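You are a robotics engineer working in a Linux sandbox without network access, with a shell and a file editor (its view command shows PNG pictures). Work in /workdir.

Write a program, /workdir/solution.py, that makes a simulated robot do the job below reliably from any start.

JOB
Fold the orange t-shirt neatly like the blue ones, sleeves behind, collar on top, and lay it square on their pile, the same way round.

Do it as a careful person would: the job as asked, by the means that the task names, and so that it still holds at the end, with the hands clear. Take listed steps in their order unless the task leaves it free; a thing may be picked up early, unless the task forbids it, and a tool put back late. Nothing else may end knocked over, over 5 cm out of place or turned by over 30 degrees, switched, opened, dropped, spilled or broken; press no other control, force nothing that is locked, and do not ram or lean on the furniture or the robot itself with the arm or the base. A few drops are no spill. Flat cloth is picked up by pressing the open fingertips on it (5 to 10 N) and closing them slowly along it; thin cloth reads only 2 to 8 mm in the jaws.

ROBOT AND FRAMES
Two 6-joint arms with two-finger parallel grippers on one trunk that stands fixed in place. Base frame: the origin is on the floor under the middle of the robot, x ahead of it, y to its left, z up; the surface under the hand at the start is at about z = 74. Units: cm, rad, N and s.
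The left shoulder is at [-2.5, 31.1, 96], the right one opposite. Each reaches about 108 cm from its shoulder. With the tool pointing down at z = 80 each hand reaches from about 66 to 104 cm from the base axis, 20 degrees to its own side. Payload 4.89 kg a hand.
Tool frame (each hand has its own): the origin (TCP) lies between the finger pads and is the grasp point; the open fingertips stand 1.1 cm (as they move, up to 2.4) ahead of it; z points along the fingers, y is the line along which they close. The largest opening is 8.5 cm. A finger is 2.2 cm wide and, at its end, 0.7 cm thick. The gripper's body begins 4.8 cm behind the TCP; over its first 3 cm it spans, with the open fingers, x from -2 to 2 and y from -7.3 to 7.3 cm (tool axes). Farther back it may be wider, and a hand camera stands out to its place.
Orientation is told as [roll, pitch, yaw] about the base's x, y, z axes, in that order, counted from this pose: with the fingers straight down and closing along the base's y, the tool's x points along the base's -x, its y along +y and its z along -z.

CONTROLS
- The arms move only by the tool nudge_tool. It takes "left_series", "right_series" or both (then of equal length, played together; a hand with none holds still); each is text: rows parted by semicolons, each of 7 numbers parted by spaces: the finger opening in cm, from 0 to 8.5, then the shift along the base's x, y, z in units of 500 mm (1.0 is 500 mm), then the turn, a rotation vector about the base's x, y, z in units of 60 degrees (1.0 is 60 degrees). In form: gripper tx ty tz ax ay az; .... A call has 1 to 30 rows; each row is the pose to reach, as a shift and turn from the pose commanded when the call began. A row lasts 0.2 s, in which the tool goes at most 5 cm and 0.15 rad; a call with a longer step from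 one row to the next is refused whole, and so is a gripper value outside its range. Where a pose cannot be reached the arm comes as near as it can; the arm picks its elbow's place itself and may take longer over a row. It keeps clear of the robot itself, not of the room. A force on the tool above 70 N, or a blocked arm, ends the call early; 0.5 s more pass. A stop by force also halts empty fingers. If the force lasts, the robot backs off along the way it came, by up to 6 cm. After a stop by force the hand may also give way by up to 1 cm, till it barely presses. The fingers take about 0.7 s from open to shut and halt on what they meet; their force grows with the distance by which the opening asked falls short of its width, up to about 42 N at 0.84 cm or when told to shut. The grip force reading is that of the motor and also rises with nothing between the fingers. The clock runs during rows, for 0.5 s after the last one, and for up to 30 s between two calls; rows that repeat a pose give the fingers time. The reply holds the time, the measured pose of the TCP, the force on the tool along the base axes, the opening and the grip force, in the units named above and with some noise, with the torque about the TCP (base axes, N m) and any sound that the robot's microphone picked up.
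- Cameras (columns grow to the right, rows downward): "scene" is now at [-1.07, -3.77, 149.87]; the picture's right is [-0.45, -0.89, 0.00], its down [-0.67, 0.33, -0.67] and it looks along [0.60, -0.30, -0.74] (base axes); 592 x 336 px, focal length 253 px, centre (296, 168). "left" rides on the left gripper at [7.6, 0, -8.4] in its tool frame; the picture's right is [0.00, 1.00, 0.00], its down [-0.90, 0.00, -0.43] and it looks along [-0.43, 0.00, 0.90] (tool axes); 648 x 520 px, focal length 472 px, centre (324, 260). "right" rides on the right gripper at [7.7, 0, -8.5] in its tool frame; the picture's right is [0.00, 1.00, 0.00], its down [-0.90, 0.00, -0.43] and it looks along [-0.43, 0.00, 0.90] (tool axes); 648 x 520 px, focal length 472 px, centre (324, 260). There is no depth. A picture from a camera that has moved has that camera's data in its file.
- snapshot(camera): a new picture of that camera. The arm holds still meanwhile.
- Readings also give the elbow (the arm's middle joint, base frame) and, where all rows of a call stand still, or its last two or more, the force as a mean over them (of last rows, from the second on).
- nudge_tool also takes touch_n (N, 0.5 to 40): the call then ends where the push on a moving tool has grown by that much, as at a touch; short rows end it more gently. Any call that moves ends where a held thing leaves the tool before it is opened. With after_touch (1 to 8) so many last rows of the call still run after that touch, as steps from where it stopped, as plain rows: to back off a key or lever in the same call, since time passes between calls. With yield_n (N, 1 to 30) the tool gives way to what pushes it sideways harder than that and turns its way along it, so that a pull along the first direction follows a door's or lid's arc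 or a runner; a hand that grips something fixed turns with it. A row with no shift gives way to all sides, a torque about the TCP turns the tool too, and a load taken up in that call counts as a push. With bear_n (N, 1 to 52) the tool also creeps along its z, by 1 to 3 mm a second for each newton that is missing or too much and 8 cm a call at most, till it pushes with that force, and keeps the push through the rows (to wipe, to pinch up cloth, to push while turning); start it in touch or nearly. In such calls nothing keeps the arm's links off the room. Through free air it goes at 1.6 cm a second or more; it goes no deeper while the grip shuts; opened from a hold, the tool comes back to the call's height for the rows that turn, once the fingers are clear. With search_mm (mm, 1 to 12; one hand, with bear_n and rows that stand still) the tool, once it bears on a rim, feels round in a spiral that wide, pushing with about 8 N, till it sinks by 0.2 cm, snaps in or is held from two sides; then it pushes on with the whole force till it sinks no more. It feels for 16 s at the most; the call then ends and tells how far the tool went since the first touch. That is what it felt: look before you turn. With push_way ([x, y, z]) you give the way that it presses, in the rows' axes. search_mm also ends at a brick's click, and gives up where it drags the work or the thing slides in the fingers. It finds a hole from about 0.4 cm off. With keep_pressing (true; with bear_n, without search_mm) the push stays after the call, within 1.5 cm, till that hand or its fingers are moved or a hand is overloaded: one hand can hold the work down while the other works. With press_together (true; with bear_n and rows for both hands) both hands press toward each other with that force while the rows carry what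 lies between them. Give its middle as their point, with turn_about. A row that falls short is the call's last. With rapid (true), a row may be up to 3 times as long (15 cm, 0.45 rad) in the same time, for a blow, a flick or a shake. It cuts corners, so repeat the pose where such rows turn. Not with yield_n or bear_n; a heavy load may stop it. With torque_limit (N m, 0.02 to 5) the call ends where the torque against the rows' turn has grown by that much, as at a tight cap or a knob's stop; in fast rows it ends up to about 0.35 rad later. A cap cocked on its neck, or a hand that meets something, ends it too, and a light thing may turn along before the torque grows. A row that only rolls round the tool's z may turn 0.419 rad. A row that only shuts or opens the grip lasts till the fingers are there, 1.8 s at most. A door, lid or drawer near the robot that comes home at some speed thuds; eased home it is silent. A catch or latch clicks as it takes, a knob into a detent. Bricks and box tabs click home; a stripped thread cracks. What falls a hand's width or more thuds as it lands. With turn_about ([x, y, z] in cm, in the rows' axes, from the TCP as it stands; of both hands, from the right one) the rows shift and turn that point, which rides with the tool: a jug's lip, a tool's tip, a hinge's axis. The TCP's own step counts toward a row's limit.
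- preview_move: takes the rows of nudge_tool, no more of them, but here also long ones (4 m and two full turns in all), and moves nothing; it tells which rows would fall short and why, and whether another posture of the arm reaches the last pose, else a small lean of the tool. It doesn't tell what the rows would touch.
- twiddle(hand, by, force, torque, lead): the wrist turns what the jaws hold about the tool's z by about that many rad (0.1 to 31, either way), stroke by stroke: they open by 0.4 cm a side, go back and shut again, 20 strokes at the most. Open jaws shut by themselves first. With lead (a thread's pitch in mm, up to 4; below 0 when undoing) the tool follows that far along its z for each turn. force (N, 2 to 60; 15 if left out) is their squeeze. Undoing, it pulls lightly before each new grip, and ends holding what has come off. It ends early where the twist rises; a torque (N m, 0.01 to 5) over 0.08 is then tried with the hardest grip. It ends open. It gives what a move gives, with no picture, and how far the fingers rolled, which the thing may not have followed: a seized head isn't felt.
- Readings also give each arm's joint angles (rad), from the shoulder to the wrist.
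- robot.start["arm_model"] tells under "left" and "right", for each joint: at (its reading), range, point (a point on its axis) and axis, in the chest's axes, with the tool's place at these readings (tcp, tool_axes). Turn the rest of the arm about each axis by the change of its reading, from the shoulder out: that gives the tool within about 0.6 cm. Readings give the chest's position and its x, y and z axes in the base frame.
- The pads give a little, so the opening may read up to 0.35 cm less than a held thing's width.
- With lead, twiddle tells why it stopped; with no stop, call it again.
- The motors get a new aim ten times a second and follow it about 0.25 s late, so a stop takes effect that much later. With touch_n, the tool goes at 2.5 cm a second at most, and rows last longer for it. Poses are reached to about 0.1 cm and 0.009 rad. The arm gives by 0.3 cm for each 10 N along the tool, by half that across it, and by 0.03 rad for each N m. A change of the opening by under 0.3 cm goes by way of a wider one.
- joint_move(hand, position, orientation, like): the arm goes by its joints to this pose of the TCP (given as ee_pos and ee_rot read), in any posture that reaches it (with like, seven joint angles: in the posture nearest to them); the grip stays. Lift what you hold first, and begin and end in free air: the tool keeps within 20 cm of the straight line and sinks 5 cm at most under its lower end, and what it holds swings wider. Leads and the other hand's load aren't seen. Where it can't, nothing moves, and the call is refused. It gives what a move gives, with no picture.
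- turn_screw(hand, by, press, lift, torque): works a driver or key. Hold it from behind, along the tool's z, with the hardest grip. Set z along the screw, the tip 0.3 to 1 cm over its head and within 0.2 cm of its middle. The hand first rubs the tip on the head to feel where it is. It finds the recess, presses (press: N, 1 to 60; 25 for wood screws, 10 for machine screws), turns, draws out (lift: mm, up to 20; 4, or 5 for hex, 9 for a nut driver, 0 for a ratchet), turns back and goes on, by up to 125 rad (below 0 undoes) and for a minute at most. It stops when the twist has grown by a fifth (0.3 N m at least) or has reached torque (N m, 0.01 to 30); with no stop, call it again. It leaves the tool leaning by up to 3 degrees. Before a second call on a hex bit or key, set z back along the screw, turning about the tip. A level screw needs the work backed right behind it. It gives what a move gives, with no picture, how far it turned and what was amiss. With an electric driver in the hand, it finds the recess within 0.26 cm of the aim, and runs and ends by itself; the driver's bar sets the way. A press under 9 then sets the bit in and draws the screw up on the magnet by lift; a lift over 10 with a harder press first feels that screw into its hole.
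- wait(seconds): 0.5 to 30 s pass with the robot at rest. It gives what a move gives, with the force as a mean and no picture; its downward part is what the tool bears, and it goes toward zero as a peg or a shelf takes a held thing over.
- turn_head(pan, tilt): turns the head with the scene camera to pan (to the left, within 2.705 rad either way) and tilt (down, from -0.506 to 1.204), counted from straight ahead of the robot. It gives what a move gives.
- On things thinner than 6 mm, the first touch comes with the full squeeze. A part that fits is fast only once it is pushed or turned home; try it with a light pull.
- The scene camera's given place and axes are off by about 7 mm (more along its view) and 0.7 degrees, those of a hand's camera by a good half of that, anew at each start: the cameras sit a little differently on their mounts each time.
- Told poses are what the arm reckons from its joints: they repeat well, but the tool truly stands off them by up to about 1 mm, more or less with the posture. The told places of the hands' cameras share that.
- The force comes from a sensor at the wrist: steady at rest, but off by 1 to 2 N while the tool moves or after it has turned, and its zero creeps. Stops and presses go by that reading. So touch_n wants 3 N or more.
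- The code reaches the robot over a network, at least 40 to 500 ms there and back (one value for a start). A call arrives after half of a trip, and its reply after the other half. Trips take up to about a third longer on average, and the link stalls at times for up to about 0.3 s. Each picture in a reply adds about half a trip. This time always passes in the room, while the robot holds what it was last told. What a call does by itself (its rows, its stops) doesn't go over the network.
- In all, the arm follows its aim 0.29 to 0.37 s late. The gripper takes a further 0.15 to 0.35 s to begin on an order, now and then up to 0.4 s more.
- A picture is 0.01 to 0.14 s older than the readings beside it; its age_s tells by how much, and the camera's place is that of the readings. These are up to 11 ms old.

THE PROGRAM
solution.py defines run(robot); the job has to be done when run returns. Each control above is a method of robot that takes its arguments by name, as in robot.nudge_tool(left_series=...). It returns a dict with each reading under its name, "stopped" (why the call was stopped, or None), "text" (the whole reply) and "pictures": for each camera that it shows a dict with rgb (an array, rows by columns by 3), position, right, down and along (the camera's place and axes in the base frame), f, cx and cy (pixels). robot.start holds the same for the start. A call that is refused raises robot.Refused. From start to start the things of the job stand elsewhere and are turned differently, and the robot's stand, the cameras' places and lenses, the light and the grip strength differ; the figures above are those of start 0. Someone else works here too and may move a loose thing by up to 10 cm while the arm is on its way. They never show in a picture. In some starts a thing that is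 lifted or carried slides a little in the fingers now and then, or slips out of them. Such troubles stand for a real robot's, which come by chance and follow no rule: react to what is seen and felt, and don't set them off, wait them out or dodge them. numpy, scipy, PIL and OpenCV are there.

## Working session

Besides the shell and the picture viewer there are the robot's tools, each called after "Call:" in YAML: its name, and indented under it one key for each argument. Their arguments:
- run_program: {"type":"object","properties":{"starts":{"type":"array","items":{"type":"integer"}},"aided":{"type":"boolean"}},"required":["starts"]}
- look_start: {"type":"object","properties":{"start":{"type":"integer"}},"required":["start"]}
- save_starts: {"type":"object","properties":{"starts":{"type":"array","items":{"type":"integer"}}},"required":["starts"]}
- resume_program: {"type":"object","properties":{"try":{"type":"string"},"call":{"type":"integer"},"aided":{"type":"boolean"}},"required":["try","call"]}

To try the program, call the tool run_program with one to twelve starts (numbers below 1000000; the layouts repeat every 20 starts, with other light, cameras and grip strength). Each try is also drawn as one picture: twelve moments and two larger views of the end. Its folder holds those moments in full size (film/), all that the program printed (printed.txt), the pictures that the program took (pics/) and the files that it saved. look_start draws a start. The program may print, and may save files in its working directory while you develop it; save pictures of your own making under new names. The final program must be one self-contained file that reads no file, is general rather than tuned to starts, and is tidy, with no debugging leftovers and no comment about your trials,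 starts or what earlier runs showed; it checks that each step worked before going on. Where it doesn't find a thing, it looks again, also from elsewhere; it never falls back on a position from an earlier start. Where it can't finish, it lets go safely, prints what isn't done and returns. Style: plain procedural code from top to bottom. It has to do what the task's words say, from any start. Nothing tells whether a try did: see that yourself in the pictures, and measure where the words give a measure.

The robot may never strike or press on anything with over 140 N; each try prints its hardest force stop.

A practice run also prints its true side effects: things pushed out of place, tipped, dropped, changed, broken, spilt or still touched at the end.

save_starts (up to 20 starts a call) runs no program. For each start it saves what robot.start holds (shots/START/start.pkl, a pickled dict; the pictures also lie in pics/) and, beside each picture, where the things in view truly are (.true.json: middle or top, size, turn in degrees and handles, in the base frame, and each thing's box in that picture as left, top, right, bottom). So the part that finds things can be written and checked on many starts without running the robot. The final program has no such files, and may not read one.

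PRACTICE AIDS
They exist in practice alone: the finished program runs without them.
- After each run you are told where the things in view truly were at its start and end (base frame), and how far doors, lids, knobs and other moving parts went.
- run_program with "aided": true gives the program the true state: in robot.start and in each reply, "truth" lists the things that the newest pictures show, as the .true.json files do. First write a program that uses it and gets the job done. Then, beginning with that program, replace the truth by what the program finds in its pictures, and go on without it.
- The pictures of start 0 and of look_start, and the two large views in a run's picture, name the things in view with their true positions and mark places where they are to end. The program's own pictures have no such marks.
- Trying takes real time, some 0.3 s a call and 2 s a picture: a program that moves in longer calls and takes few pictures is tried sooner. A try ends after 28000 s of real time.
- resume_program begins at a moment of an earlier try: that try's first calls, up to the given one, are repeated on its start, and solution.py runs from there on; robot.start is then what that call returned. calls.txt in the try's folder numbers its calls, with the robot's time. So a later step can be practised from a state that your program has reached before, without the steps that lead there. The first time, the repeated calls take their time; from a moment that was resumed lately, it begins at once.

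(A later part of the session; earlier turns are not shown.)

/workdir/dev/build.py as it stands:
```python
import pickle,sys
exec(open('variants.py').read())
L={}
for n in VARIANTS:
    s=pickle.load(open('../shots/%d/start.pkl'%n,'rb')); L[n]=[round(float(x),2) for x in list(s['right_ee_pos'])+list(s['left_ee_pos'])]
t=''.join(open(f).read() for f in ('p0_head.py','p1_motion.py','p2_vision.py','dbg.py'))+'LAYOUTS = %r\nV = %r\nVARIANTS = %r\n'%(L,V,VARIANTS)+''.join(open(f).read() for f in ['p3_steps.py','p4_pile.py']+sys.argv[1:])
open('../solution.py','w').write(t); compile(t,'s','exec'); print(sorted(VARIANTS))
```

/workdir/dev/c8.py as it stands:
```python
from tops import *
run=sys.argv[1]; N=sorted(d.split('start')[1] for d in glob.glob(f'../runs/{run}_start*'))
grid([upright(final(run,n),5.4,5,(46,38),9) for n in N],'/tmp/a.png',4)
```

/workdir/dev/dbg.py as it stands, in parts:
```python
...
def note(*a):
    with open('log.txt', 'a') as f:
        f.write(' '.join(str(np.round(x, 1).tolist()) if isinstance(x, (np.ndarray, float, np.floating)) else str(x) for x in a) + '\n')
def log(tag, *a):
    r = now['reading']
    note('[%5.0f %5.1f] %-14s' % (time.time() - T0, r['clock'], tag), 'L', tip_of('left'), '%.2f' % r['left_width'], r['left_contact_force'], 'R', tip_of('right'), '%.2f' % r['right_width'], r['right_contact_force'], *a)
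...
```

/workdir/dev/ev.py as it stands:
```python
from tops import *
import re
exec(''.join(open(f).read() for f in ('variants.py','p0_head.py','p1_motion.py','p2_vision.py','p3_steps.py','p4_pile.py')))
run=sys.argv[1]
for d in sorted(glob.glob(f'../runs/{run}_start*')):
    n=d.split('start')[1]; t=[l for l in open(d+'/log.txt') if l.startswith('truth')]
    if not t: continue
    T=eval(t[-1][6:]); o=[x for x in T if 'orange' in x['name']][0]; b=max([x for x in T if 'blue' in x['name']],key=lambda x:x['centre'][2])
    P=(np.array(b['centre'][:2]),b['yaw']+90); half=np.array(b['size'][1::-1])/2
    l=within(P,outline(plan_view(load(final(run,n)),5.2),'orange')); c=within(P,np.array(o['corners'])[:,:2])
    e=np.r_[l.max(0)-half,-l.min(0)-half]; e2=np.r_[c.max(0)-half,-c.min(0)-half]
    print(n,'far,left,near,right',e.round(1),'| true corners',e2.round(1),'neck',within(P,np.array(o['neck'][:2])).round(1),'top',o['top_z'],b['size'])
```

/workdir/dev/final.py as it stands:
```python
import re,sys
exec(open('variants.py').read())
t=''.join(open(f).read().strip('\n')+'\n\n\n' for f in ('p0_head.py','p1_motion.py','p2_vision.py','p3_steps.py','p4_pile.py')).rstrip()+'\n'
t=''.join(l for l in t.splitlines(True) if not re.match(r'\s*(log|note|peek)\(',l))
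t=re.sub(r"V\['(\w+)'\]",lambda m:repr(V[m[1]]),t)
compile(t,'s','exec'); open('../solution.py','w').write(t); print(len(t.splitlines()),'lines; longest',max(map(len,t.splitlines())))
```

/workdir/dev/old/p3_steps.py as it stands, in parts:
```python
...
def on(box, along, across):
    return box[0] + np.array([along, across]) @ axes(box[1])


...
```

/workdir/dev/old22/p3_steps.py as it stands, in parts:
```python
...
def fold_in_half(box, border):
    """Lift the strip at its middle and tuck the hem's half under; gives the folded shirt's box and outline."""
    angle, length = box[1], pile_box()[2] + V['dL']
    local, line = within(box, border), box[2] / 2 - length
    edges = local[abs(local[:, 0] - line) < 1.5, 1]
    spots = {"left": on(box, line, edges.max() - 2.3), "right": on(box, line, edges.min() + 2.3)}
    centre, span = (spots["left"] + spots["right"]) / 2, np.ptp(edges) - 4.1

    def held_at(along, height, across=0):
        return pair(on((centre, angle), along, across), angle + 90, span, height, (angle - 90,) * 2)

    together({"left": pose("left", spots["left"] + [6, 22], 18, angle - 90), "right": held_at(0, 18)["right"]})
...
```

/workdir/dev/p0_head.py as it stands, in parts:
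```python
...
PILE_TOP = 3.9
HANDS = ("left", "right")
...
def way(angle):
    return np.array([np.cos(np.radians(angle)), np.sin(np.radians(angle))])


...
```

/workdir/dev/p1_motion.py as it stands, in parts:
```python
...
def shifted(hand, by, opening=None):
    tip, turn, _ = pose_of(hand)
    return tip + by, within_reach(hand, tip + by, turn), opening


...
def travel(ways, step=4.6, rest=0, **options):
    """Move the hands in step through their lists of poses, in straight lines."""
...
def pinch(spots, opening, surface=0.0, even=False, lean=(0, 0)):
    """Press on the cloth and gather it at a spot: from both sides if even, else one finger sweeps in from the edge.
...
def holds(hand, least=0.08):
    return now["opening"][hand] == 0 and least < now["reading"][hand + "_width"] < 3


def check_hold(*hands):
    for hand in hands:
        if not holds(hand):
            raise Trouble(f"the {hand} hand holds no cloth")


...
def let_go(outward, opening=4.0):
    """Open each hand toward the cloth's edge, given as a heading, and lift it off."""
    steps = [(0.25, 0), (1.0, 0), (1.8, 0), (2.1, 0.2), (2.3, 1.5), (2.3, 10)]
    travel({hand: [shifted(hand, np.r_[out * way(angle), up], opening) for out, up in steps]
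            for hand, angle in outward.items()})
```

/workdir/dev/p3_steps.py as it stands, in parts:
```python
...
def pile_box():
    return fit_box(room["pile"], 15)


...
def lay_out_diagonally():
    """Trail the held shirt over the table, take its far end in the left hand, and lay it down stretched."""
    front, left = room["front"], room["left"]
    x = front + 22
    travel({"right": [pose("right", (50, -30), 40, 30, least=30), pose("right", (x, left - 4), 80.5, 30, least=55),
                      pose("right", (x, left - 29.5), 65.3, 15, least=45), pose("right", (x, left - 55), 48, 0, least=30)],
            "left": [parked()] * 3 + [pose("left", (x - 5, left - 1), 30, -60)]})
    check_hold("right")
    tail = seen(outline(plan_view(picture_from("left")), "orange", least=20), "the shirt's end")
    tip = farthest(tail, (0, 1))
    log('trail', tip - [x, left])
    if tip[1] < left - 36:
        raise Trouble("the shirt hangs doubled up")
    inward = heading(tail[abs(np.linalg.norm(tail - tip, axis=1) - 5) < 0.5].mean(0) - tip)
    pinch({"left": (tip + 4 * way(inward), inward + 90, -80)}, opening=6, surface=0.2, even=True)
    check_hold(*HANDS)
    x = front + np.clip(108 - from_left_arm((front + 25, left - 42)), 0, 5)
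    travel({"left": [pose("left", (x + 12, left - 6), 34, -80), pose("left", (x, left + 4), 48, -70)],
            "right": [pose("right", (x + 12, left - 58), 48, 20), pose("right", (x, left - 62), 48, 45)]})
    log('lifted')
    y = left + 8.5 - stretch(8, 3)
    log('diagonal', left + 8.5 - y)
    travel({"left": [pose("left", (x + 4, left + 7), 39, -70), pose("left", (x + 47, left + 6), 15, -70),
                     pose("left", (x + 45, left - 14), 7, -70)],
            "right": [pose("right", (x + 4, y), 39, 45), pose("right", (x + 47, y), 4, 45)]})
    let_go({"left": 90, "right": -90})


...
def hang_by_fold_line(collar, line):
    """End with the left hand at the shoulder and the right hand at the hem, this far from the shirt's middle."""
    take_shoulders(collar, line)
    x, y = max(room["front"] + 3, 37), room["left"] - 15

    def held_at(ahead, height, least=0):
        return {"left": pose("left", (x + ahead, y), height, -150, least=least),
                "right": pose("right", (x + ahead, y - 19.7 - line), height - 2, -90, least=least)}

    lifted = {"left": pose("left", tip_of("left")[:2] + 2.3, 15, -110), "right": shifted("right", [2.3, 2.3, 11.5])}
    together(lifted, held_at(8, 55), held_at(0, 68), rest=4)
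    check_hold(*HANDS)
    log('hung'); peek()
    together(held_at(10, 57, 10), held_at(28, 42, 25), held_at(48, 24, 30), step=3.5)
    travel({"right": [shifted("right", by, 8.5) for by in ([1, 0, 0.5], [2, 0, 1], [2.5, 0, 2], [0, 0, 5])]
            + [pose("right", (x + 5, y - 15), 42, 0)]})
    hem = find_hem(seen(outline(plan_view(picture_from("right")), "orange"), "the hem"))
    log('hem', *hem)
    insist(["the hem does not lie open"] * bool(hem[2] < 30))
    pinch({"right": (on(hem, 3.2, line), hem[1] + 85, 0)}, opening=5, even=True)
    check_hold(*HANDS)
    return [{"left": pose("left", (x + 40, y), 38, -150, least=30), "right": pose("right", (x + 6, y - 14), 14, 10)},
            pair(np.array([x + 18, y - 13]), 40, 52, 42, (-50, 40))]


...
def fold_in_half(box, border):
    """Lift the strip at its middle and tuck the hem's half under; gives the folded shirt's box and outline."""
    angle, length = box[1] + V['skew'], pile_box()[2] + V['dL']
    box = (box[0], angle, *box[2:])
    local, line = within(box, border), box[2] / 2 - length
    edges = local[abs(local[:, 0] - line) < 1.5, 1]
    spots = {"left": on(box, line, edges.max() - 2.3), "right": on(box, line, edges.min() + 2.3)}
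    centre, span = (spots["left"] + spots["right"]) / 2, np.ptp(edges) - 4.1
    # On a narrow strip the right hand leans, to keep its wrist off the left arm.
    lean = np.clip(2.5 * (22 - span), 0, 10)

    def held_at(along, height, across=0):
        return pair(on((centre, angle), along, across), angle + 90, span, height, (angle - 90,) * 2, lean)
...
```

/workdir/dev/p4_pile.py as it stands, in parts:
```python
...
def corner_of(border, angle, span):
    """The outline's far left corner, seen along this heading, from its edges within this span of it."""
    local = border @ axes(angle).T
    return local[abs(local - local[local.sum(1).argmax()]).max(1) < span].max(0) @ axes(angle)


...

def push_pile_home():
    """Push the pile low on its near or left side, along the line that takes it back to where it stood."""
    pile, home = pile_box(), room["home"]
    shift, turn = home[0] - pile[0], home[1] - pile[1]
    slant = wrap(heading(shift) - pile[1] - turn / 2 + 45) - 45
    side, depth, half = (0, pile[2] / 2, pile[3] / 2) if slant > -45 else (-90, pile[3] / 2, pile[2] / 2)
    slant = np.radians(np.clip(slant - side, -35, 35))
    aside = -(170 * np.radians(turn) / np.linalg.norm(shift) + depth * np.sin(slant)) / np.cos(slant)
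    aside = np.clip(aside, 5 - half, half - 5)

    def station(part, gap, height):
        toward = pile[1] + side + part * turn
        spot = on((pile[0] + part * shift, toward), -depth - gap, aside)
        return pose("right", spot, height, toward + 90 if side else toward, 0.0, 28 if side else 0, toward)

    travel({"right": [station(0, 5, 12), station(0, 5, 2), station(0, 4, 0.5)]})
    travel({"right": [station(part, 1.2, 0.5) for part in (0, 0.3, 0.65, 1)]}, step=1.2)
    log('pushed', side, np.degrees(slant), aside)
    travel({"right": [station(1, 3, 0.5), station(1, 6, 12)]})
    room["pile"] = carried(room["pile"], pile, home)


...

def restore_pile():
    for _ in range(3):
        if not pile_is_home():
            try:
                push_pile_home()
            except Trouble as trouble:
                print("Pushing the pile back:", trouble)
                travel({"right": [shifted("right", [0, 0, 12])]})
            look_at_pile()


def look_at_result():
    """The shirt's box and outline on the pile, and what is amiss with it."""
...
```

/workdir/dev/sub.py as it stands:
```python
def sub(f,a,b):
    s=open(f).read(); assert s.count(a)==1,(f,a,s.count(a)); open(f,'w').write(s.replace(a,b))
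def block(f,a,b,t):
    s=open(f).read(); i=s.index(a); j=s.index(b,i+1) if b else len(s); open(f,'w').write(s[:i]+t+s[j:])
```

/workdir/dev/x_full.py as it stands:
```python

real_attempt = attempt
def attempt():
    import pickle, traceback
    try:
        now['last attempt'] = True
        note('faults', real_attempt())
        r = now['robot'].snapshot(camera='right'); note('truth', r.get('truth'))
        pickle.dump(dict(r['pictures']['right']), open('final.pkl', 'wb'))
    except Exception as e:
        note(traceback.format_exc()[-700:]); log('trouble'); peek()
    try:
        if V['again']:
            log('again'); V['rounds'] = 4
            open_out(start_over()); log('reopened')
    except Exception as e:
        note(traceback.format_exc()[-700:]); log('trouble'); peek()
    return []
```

View /tmp/a.png

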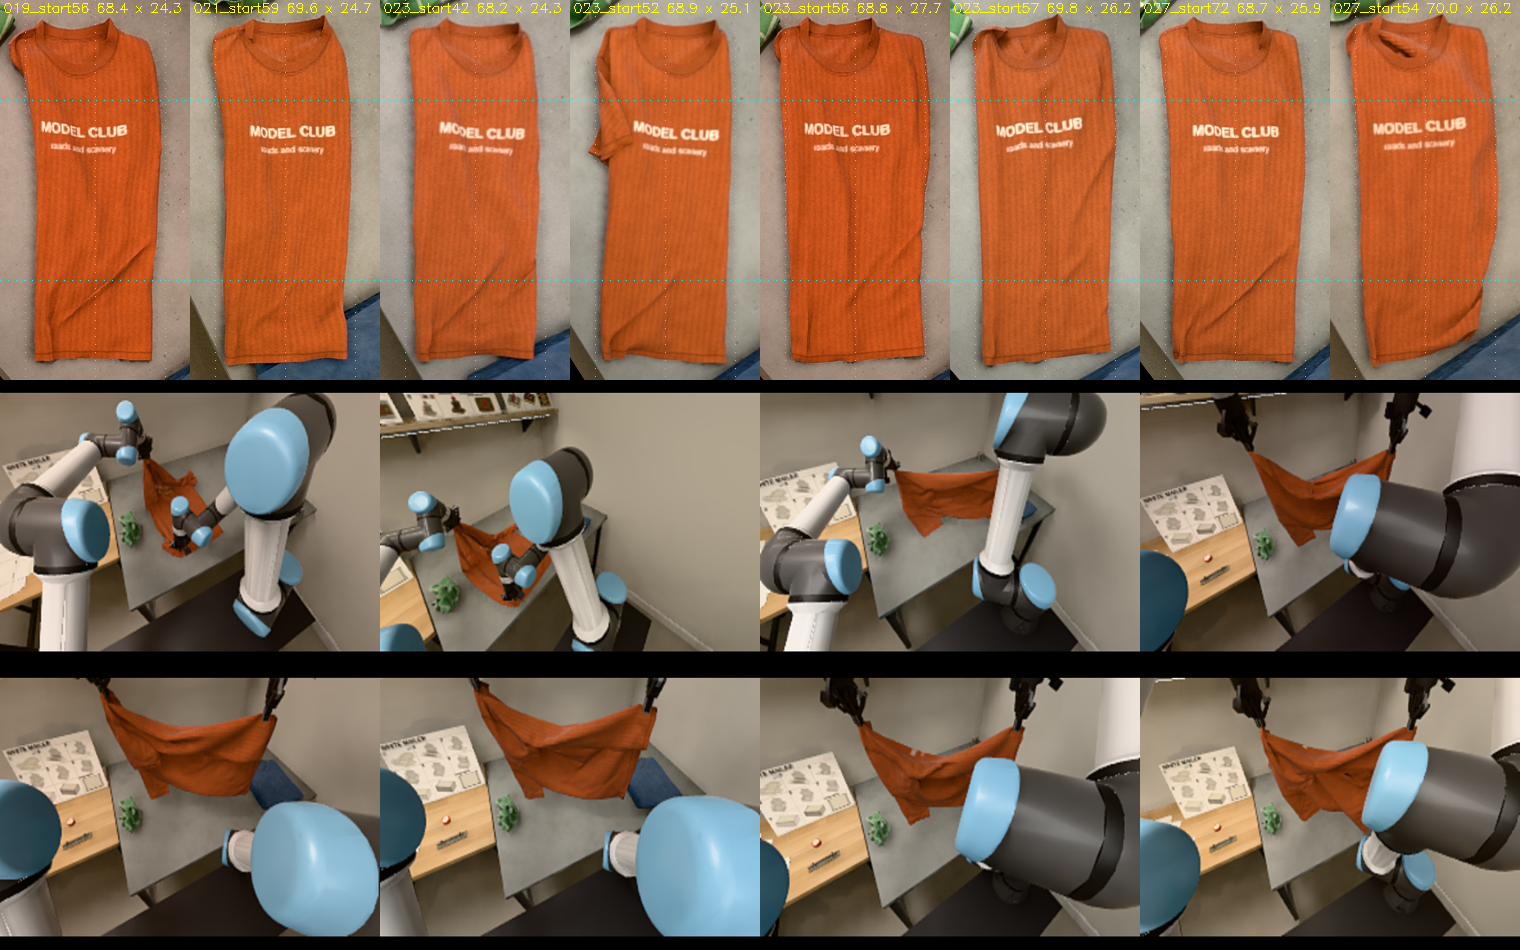

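```bash
cd /workdir/dev; cat > /tmp/e.py <<'E'
from sub import *
f='p3_steps.py'
block(f,'    pinch({"right": (on(hem, 3.2','    check_hold(*HANDS)','''    # A thin hold may be the front layer alone.
    for depth, opening in ((3.3, 5), (4.2, 6)):
        if not holds("right", V['thin']):
            travel({"right": [shifted("right", [0, 0, 0.3], opening)]}, rest=3)
            pinch({"right": (on(hem, depth, line), hem[1] + 85, 0)}, opening=opening, even=True)
''')
sub(f,'''    angle, length = box[1] + V['skew'], pile_box()[2] + V['dL']
    box = (box[0], angle, *box[2:])
''','''    angle, length = box[1], pile_box()[2] + V['dL']
''')
f='p4_pile.py'
sub(f,'def push_pile_home():','''def square_up(box, border):
    """Draw the shirt's near left corner, which lags behind in towing, level with the right one."""
    left, right = (corner_of(border, box[1] + turn, 6) for turn in (90, 180))
    lag = min((left - right) @ way(box[1]), 3.5)
    log('lag', lag)
    if lag < 1:
        return
    spot, inward = left + 5 * way(box[1] - 40), box[1] - V['inw']
    pinch({"right": (spot, inward, 40)}, opening=5.2, surface=PILE_TOP + 0.6, even=V['even'], lean=(V['tilt'], inward))
    if holds("right"):
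        pull = -1.5 * way(inward) - V['gain'] * lag * way(box[1] - V['dir'])
        travel({"right": [shifted("right", np.r_[part * pull, up]) for part, up in ((0.2, V['up']), (0.8, V['up']), (1, 1))]}, step=2)
    let_go({"right": inward + 180}, 5)


def push_pile_home():''')
sub(f,'''    restore_pile()
    return look_at_result()[2]''','''    square_up(box, border)
    note(look_at_result()[2])
    restore_pile()
    return look_at_result()[2]''')
E
PYTHONPATH=. python3 /tmp/e.py; cat > variants.py <<'E'
V=dict(rounds=6,beside=9,dB=2.0,dtop=2.3,bite=3.3,aside=8.5,ease=0.5,dL=1.2,again=0,d=1.5,thin=0.38,inw=35,even=False,tilt=5,gain=1.0,dir=20,up=2.5)
VARIANTS={40:dict(),41:dict(thin=1.5,up=5),42:dict(inw=10,dir=5),44:dict(thin=1.5,inw=10,dir=5,up=5),45:dict(even=True,tilt=0),48:dict(thin=1.5,even=True,tilt=0,inw=10),
52:dict(dir=35),53:dict(thin=1.5,dir=35,up=5),54:dict(thin=1.5,inw=10),55:dict(dir=5),56:dict(tilt=9),58:dict(inw=10,tilt=9,thin=1.5)}
E
python3 final.py; python3 m2.py 0 5 12 16 17 2>&1 | tail; python3 build.py x_full.py
```

```text
1017 lines; longest 126
0 The shirt lies folded on the pile.
5 The shirt lies folded on the pile.
12 The shirt lies folded on the pile.
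16 The shirt lies folded on the pile.
17 The shirt lies folded on the pile.
[40, 41, 42, 44, 45, 48, 52, 53, 54, 55, 56, 58]
```

Call:
run_program:
  starts: [40,41,42,44,45,48,52,53,54,55,56,58]
  aided: true

```text
start 40: the program ran to its end; ended at 235 s after 97 calls; force stops 0; side effects: none; picture: runs/028_start40/film.png
truly, at the start (base frame, cm): orange t-shirt middle [54.3, -30.1, 78.4], its own corners (two of the hem, then the upper outer ends) [[44.9, -29.7, 74.4], [55.6, -28.4, 74.2], [44.6, -41.8, 75.2], [48.3, -23.3, 74.1]], the middle of its top edge [64.9, -34.8, 74.4], 12% lying open; green rag middle [67.7, 2.6, 76.1], its own corners [[68.2, 8.7, 74.2], [59.5, 5.1, 74.2], [75.1, 4.7, 76.4], [77.9, 3.9, 74.1]], 24% lying open
truly, at the end (base frame, cm): orange t-shirt middle [49.0, -90.3, 79.0], its own corners (two of the hem, then the upper outer ends) [[61.9, -85.8, 78.9], [63.9, -97.0, 78.9], [56.4, -90.8, 78.4], [57.3, -96.9, 79.2]], the middle of its top edge [67.1, -86.6, 78.1], 28% lying open; rusty roadside barrier middle [65.5, 31.3, 75.2], turned -86.0 degrees; folded blue t-shirt middle [51.8, -89.8, 76.9], turned -81.0 degrees
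The shirt lies folded on the pile.

start 41: the program ran to its end; ended at 263 s after 97 calls; force stops 0; side effects: none; picture: runs/028_start41/film.png
truly, at the start (base frame, cm): orange t-shirt middle [49.5, -25.3, 78.4], its own corners (two of the hem, then the upper outer ends) [[40.5, -22.5, 74.4], [51.2, -23.9, 74.2], [37.2, -34.1, 75.2], [45.4, -17.1, 74.1]], the middle of its top edge [58.5, -32.5, 74.4], 12% lying open; folded blue t-shirt middle [51.0, -82.7, 76.9], turned -86.0 degrees; green rag middle [67.7, 7.6, 76.1], its own corners [[68.1, 13.7, 74.2], [59.5, 10.1, 74.2], [75.1, 9.7, 76.4], [77.9, 8.9, 74.1]], 24% lying open; folded blue t-shirt middle [52.6, -81.7, 74.9], turned -88.0 degrees
truly, at the end (base frame, cm): orange t-shirt middle [48.1, -82.9, 79.1], its own corners (two of the hem, then the upper outer ends) [[61.3, -78.5, 78.9], [61.0, -89.9, 78.8], [55.5, -82.3, 78.4], [54.0, -88.8, 79.5]], the middle of its top edge [68.2, -80.7, 78.3], 30% lying open; folded blue t-shirt middle [50.3, -82.8, 76.9], turned -87.0 degrees; rusty roadside barrier middle [65.5, 36.3, 75.2], turned -86.0 degrees
The shirt lies folded on the pile.

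start 42: the program ran to its end; ended at 244 s after 101 calls; force stops 0; side effects: none; picture: runs/028_start42/film.png
truly, at the start (base frame, cm): orange t-shirt middle [59.8, -34.7, 78.4], its own corners (two of the hem, then the upper outer ends) [[50.4, -35.8, 74.5], [60.9, -32.8, 74.2], [52.1, -47.8, 75.2], [52.8, -28.9, 74.1]], the middle of its top edge [71.0, -37.7, 74.4], 12% lying open; green rag middle [72.7, 2.6, 76.1], its own corners [[73.2, 8.7, 74.2], [64.5, 5.1, 74.2], [80.1, 4.7, 76.4], [82.9, 3.9, 74.1]], 24% lying open; folded blue t-shirt middle [58.2, -85.6, 76.9], turned -94.0 degrees; folded blue t-shirt middle [59.8, -85.8, 74.9], turned -96.0 degrees
truly, at the end (base frame, cm): orange t-shirt middle [54.5, -85.2, 79.1], its own corners (two of the hem, then the upper outer ends) [[65.9, -81.3, 78.9], [66.8, -92.2, 78.6], [60.6, -80.3, 78.9], [63.1, -89.3, 79.9]], the middle of its top edge [74.0, -88.9, 78.1], 31% lying open
The shirt lies folded on the pile.

start 44: the program ran to its end; ended at 222 s after 87 calls; force stops 0; side effects: none; picture: runs/028_start44/film.png
truly, at the start (base frame, cm): orange t-shirt middle [47.0, -30.1, 78.4], its own corners (two of the hem, then the upper outer ends) [[37.7, -31.8, 74.4], [47.9, -28.1, 74.2], [40.1, -43.7, 75.2], [39.6, -24.8, 74.1]], the middle of its top edge [58.3, -32.3, 74.4], 12% lying open; green rag middle [57.7, 7.6, 76.1], its own corners [[58.1, 13.7, 74.2], [49.5, 10.1, 74.2], [65.1, 9.7, 76.4], [67.9, 8.9, 74.1]], 24% lying open
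truly, at the end (base frame, cm): orange t-shirt middle [39.6, -79.2, 79.1], its own corners (two of the hem, then the upper outer ends) [[48.8, -70.6, 79.4], [51.2, -76.2, 79.0], [44.4, -73.8, 78.4], [46.0, -79.3, 79.4]], the middle of its top edge [58.8, -73.7, 78.1], 31% lying open; rusty roadside barrier middle [55.5, 36.3, 75.2], turned -86.0 degrees; green rag middle [57.7, 7.6, 76.1], its own corners [[58.1, 13.7, 74.2], [49.5, 10.1, 74.2], [65.1, 9.7, 76.4], [67.9, 8.9, 74.1]], 24% lying open; folded blue t-shirt middle [42.0, -78.3, 76.9], turned -71.0 degrees
The shirt lies folded on the pile.

start 45: the program ran to its end; ended at 256 s after 93 calls; force stops 0; side effects: none; picture: runs/028_start45/film.png
truly, at the start (base frame, cm): orange t-shirt middle [54.7, -27.7, 78.4], its own corners (two of the hem, then the upper outer ends) [[45.3, -27.3, 74.4], [56.0, -26.0, 74.2], [45.0, -39.4, 75.2], [48.7, -20.9, 74.1]], the middle of its top edge [65.3, -32.4, 74.4], 12% lying open; folded blue t-shirt middle [53.6, -69.4, 76.9], turned -100.0 degrees; folded blue t-shirt middle [55.1, -69.2, 74.9], turned -102.0 degrees; green rag middle [67.7, 12.6, 76.1], its own corners [[68.1, 18.7, 74.2], [59.5, 15.1, 74.2], [75.1, 14.7, 76.4], [77.9, 13.9, 74.1]], 24% lying open
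truly, at the end (base frame, cm): orange t-shirt middle [49.2, -66.9, 79.2], its own corners (two of the hem, then the upper outer ends) [[61.9, -69.0, 78.9], [62.1, -73.4, 78.5], [57.7, -66.8, 79.8], [55.1, -71.8, 79.7]], the middle of its top edge [67.1, -68.7, 78.1], 28% lying open; folded blue t-shirt middle [52.5, -68.7, 76.9], turned -101.0 degrees; green rag middle [67.7, 12.6, 75.9], its own corners [[68.2, 18.8, 74.2], [59.5, 15.1, 74.3], [76.9, 13.4, 76.0], [78.0, 14.7, 74.1]], 25% lying open
The shirt lies folded on the pile.

start 48: the program ran to its end; ended at 214 s after 88 calls; force stops 0; side effects: tee pile was pushed out of place; picture: runs/028_start48/film.png
truly, at the start (base frame, cm): orange t-shirt middle [48.2, -32.2, 78.4], its own corners (two of the hem, then the upper outer ends) [[38.8, -33.2, 74.4], [49.2, -30.3, 74.2], [40.3, -45.2, 75.2], [41.2, -26.3, 74.1]], the middle of its top edge [59.3, -35.3, 74.4], 12% lying open; green rag middle [57.7, 7.6, 76.1], its own corners [[58.1, 13.7, 74.2], [49.5, 10.1, 74.2], [65.1, 9.7, 76.4], [67.9, 8.9, 74.1]], 24% lying open; folded blue t-shirt middle [41.5, -84.5, 76.9], turned -95.0 degrees
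truly, at the end (base frame, cm): orange t-shirt middle [38.0, -74.3, 79.2], its own corners (two of the hem, then the upper outer ends) [[47.7, -70.9, 79.0], [52.0, -78.1, 78.6], [46.1, -72.3, 79.1], [47.0, -77.0, 79.9]], the middle of its top edge [57.3, -69.6, 78.1], 29% lying open; folded blue t-shirt middle [40.1, -74.2, 76.9], turned -74.0 degrees; folded blue t-shirt middle [41.3, -73.3, 74.9], turned -76.0 degrees; rusty roadside barrier middle [55.5, 36.3, 75.2], turned -86.0 degrees; green rag middle [57.7, 7.6, 76.1], its own corners [[58.1, 13.7, 74.2], [49.5, 10.1, 74.2], [65.1, 9.7, 76.4], [67.9, 8.9, 74.1]], 24% lying open
The shirt lies folded on the pile.

start 52: the program ran to its end; ended at 240 s after 97 calls; force stops 0; side effects: none; picture: runs/028_start52/film.png
truly, at the start (base frame, cm): orange t-shirt middle [55.7, -36.8, 78.4], its own corners (two of the hem, then the upper outer ends) [[46.3, -35.6, 74.4], [57.1, -35.2, 74.2], [45.1, -47.7, 75.2], [50.3, -29.5, 74.1]], the middle of its top edge [65.8, -42.3, 74.4], 12% lying open; green rag middle [67.7, 2.6, 76.1], its own corners [[68.2, 8.7, 74.2], [59.5, 5.1, 74.2], [75.1, 4.7, 76.4], [77.9, 3.9, 74.1]], 24% lying open
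truly, at the end (base frame, cm): orange t-shirt middle [49.6, -89.0, 79.2], its own corners (two of the hem, then the upper outer ends) [[58.5, -79.3, 79.0], [62.0, -95.8, 78.7], [54.7, -85.7, 79.2], [59.2, -95.1, 79.1]], the middle of its top edge [69.8, -88.6, 78.1], 30% lying open; rusty roadside barrier middle [65.5, 31.3, 75.2], turned -86.0 degrees; folded blue t-shirt middle [52.6, -89.9, 76.9], turned -86.0 degrees
The shirt lies folded on the pile.

start 53: the program ran to its end; ended at 262 s after 97 calls; force stops 0; side effects: none; picture: runs/028_start53/film.png
truly, at the start (base frame, cm): orange t-shirt middle [61.6, -23.8, 78.4], its own corners (two of the hem, then the upper outer ends) [[52.6, -20.9, 74.4], [63.3, -22.5, 74.2], [49.2, -32.5, 75.2], [57.6, -15.6, 74.1]], the middle of its top edge [70.6, -31.1, 74.4], 12% lying open; green rag middle [77.7, 7.6, 76.1], its own corners [[78.2, 13.6, 74.2], [69.5, 10.1, 74.2], [85.2, 9.7, 76.4], [87.9, 8.8, 74.1]], 24% lying open; folded blue t-shirt middle [61.2, -76.5, 76.9], turned -93.0 degrees; folded blue t-shirt middle [62.9, -76.6, 74.9], turned -96.0 degrees
truly, at the end (base frame, cm): orange t-shirt middle [57.2, -74.4, 79.0], its own corners (two of the hem, then the upper outer ends) [[64.7, -65.9, 78.4], [71.1, -78.2, 78.9], [65.2, -74.8, 78.5], [62.9, -80.3, 79.5]], the middle of its top edge [75.1, -76.3, 78.1], 28% lying open; folded blue t-shirt middle [60.4, -75.6, 76.9], turned -93.0 degrees
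The shirt lies folded on the pile.

start 54: the program ran to its end; ended at 224 s after 84 calls; force stops 0; side effects: tee pile was pushed out of place; picture: runs/028_start54/film.png
truly, at the start (base frame, cm): orange t-shirt middle [60.5, -29.4, 78.4], its own corners (two of the hem, then the upper outer ends) [[51.1, -28.8, 74.4], [61.9, -27.7, 74.2], [50.6, -40.9, 75.2], [54.7, -22.4, 74.1]], the middle of its top edge [71.0, -34.3, 74.4], 12% lying open; green rag middle [72.7, 2.6, 76.1], its own corners [[73.2, 8.7, 74.2], [64.5, 5.1, 74.2], [80.1, 4.7, 76.4], [82.9, 3.9, 74.1]], 24% lying open; folded blue t-shirt middle [56.5, -83.9, 76.9], turned -85.0 degrees; folded blue t-shirt middle [58.0, -82.8, 74.9], turned -87.0 degrees
truly, at the end (base frame, cm): orange t-shirt middle [52.7, -75.6, 79.1], its own corners (two of the hem, then the upper outer ends) [[61.7, -69.2, 78.6], [66.0, -79.3, 79.6], [60.9, -73.9, 79.3], [63.1, -77.1, 79.8]], the middle of its top edge [69.9, -66.4, 78.1], 30% lying open; folded blue t-shirt middle [53.3, -74.5, 76.9], turned -59.0 degrees; folded blue t-shirt middle [54.0, -74.2, 74.9], turned -62.0 degrees
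The shirt lies folded on the pile.

start 55: the program ran to its end; ended at 225 s after 93 calls; force stops 0; side effects: none; picture: runs/028_start55/film.png
truly, at the start (base frame, cm): orange t-shirt middle [58.3, -43.0, 78.4], its own corners (two of the hem, then the upper outer ends) [[48.9, -41.9, 74.4], [59.7, -41.3, 74.2], [47.8, -54.0, 75.2], [52.7, -35.8, 74.1]], the middle of its top edge [68.5, -48.4, 74.4], 12% lying open; green rag middle [72.7, -2.4, 76.1], its own corners [[73.2, 3.7, 74.2], [64.5, 0.1, 74.2], [80.2, -0.3, 76.4], [82.9, -1.1, 74.1]], 24% lying open
truly, at the end (base frame, cm): orange t-shirt middle [51.9, -88.4, 79.1], its own corners (two of the hem, then the upper outer ends) [[59.8, -82.5, 78.5], [64.2, -91.5, 78.6], [58.6, -87.4, 79.2], [56.1, -89.4, 79.9]], the middle of its top edge [71.3, -90.7, 78.1], 31% lying open; folded blue t-shirt middle [55.1, -89.3, 76.9], turned -94.0 degrees
The shirt lies folded on the pile.

start 56: the program ran to its end; ended at 250 s after 93 calls; force stops 0; side effects: none; picture: runs/028_start56/film.png
truly, at the start (base frame, cm): orange t-shirt middle [47.7, -31.2, 78.4], its own corners (two of the hem, then the upper outer ends) [[38.2, -31.6, 74.4], [48.8, -29.3, 74.2], [39.1, -43.7, 75.2], [41.1, -24.9, 74.1]], the middle of its top edge [58.6, -34.9, 74.4], 12% lying open; green rag middle [62.7, 7.6, 76.1], its own corners [[63.1, 13.7, 74.2], [54.5, 10.1, 74.2], [70.1, 9.7, 76.4], [72.9, 8.9, 74.1]], 24% lying open; folded blue t-shirt middle [46.3, -84.4, 76.9], turned -96.0 degrees; folded blue t-shirt middle [47.9, -84.7, 74.9], turned -99.0 degrees
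truly, at the end (base frame, cm): orange t-shirt middle [43.8, -83.7, 79.1], its own corners (two of the hem, then the upper outer ends) [[54.9, -83.0, 78.5], [54.0, -92.8, 79.0], [50.3, -90.8, 79.1], [52.0, -89.1, 78.6]], the middle of its top edge [63.9, -83.5, 78.3], 31% lying open; rusty roadside barrier middle [60.5, 36.3, 75.2], turned -86.0 degrees; green rag middle [62.7, 7.7, 76.0], its own corners [[63.1, 13.8, 74.1], [54.5, 10.1, 74.2], [71.7, 8.8, 76.2], [72.8, 9.5, 74.1]], 25% lying open; folded blue t-shirt middle [45.5, -84.7, 76.9], turned -97.0 degrees
The shirt lies folded on the pile.

start 58: the program ran to its end; ended at 209 s after 84 calls; force stops 0; side effects: tee pile was pushed out of place; picture: runs/028_start58/film.png
truly, at the start (base frame, cm): orange t-shirt middle [51.5, -38.4, 78.4], its own corners (two of the hem, then the upper outer ends) [[42.0, -38.0, 74.4], [52.8, -36.7, 74.2], [41.8, -50.1, 75.2], [45.5, -31.6, 74.1]], the middle of its top edge [62.1, -43.1, 74.4], 12% lying open; green rag middle [62.7, 2.6, 76.1], its own corners [[63.2, 8.7, 74.2], [54.5, 5.1, 74.2], [70.1, 4.7, 76.4], [72.9, 3.9, 74.1]], 24% lying open
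truly, at the end (base frame, cm): orange t-shirt middle [45.2, -77.3, 79.1], its own corners (two of the hem, then the upper outer ends) [[55.0, -71.0, 78.6], [59.5, -80.8, 78.7], [51.5, -76.3, 78.6], [55.1, -79.3, 79.9]], the middle of its top edge [62.1, -67.5, 78.1], 30% lying open; folded blue t-shirt middle [47.1, -76.6, 76.9], turned -66.0 degrees; folded blue t-shirt middle [48.0, -76.5, 74.9], turned -69.0 degrees; rusty roadside barrier middle [60.5, 31.3, 75.2], turned -86.0 degrees
The shirt lies folded on the pile.
```

```bash
cd /workdir/dev; cp final_022.py ../solution.py; python3 sh.py 028; python3 ev.py 028; python3 c8.py 028; grep -H -E "faults|trouble" ../runs/028*/log.txt | grep -v "faults \[\]" | cut -c1-200
```

```text
 40  54.7  68.6  65.9  26.2  -0.3   1.8   1.6   0.2   3.2 | 58.5  36.4  33.8  27.4   3.6   3.8   2.8  -3.5   3.9 |  8.4  36.4  34.4  28.1   1.1   2.1   3.3  -0.6   0.9
 41  49.6  69.7  67.8  26.3  -3.6  -0.2  -0.8   3.1   3.1 | 50.7  36.7  35.3  28.6   1.7   0.2   2.0  -0.6   1.4 |  2.1  37.2  36.4  29.2   0.5   0.4   0.9   1.3  -0.9
 42  60.3  68.4  65.7  25.6   2.1   3.9   3.4   1.7   2.6 | 59.6  36.8  35.1  28.1  -0.1   3.9   3.0  -1.5   1.8 | -2.8  37.5  35.8  28.7   2.0   2.1   4.0  -0.3   1.1
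 44  50.5  69.4  66.7  27.1  -3.9  -0.7  -3.8   1.7   2.1 | 51.1  36.3  34.6  29.3  -0.5   0.8  -0.9  -0.6   0.8 | 20.9  37.3  35.6  29.6   2.3   2.8   2.2   0.7  -0.3
 45  49.5  68.9  66.6  25.9  -3.5   1.3  -0.8   3.0   2.6 | 52.4  36.5  34.3  27.5   3.0   3.0   2.7  -1.5   2.0 |-10.4  35.3  33.9  27.6   1.8  -4.1  -1.6  -1.2   1.9
 52  54.3  69.4  66.7  25.9  -0.9   2.4   3.9   4.5   2.1 | 58.9  38.2  36.0  27.7   3.8   5.5   3.8  -0.8   1.8 |  1.4  38.2  36.7  28.3   1.1   2.9   3.5  -0.1   0.9
 53  62.9  70.0  66.6  25.9  -5.5  -0.4  -3.1   0.6   3.6 | 64.5  35.5  33.4  28.0   1.2   2.5  -0.8  -2.5   2.1 | -0.1  35.8  34.4  28.9   0.1   1.2   0.7  -0.5   1.2
 55  63.3  68.9  67.4  27.4   0.5   2.2   1.0   2.8   1.8 | 64.8  36.8  35.0  29.4   3.1   3.3   1.9   0.6   0.1 | -3.4  37.1  35.6  29.9   0.8   1.0   0.2  -1.0   1.8
 56  50.2  68.9  67.1  27.6  -5.1   3.0   2.5   2.8   2.4 | 49.2  35.8  34.5  31.0  -1.4   2.1   5.0   3.1  -2.0 | -8.5  36.4  35.4  30.8  -0.3   0.0   4.7   2.0  -1.7
     head   len   mid   wid  near print collr  left right | head   len   mid   wid  near print collr  left right | head   len   mid   wid  near print collr  left right
avg  55.0  69.1  66.7  26.4  -2.2   1.5   0.4   2.3   2.6 | 56.6  36.6  34.7  28.6   1.6   2.8   2.2  -0.8   1.3 |  0.8  36.8  35.4  29.0   1.0   0.9   2.0   0.0   0.5
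sd    5.4   0.5   0.6   0.7   2.5   1.5   2.6   1.3   0.5 |  5.6   0.7   0.7   1.1   1.8   1.5   1.8   1.8   1.5 |  8.8   0.9   0.9   0.9   0.8   2.0   1.9   1.0   1.2
40 far,left,near,right [-1.2  0.3  0.5  0.1] | true corners [-3.8  0.   0.4 -0.4] neck [15.6  0.8] top 81.4 [28.6, 37.2, 2.0]
41 far,left,near,right [0.1 0.1 0.2 1.2] | true corners [-2.6  0.4 -0.1  0.6] neck [18.   1.2] top 81.3 [28.6, 37.2, 2.0]
../runs/028_start48/log.txt:[ 2782 214.2] trouble        L [40.0, 23.9, 106.0] 8.51 [0.1, 1.3, 0.4] R [22.6, -66.4, 80.9] 5.09 [0.4, 0.1, 0.4]
../runs/028_start54/log.txt:[ 2789 223.2] trouble        L [40.0, 24.0, 106.0] 8.51 [-0.6, -0.2, -0.5] R [34.5, -71.5, 89.5] 5.21 [-0.7, -0.3, -2.7]
../runs/028_start56/log.txt:faults ['the folded width is off', 'the collar is off the middle']
../runs/028_start56/log.txt:faults ['the folded width is off', 'the collar is off the middle']
../runs/028_start58/log.txt:[ 2794 208.4] trouble        L [40.0, 23.9, 106.0] 8.51 [-0.7, 0.0, 0.2] R [29.3, -72.5, 91.7] 5.25 [-0.6, -0.1, -2.5]Traceback (most recent call last):
  File "/workdir/dev/ev.py", line 8, in <module>
    T=eval(t[-1][6:]); o=[x for x in T if 'orange' in x['name']][0]; b=max([x for x in T if 'blue' in x['name']],key=lambda x:x['centre'][2])
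                                                                       ~~~^^^^^^^^^^^^^^^^^^^^^^^^^^^^^^^^^^^^^^^^^^^^^^^^^^^^^^^^^^^^^^^^^^^
ValueError: max() iterable argument is empty
```

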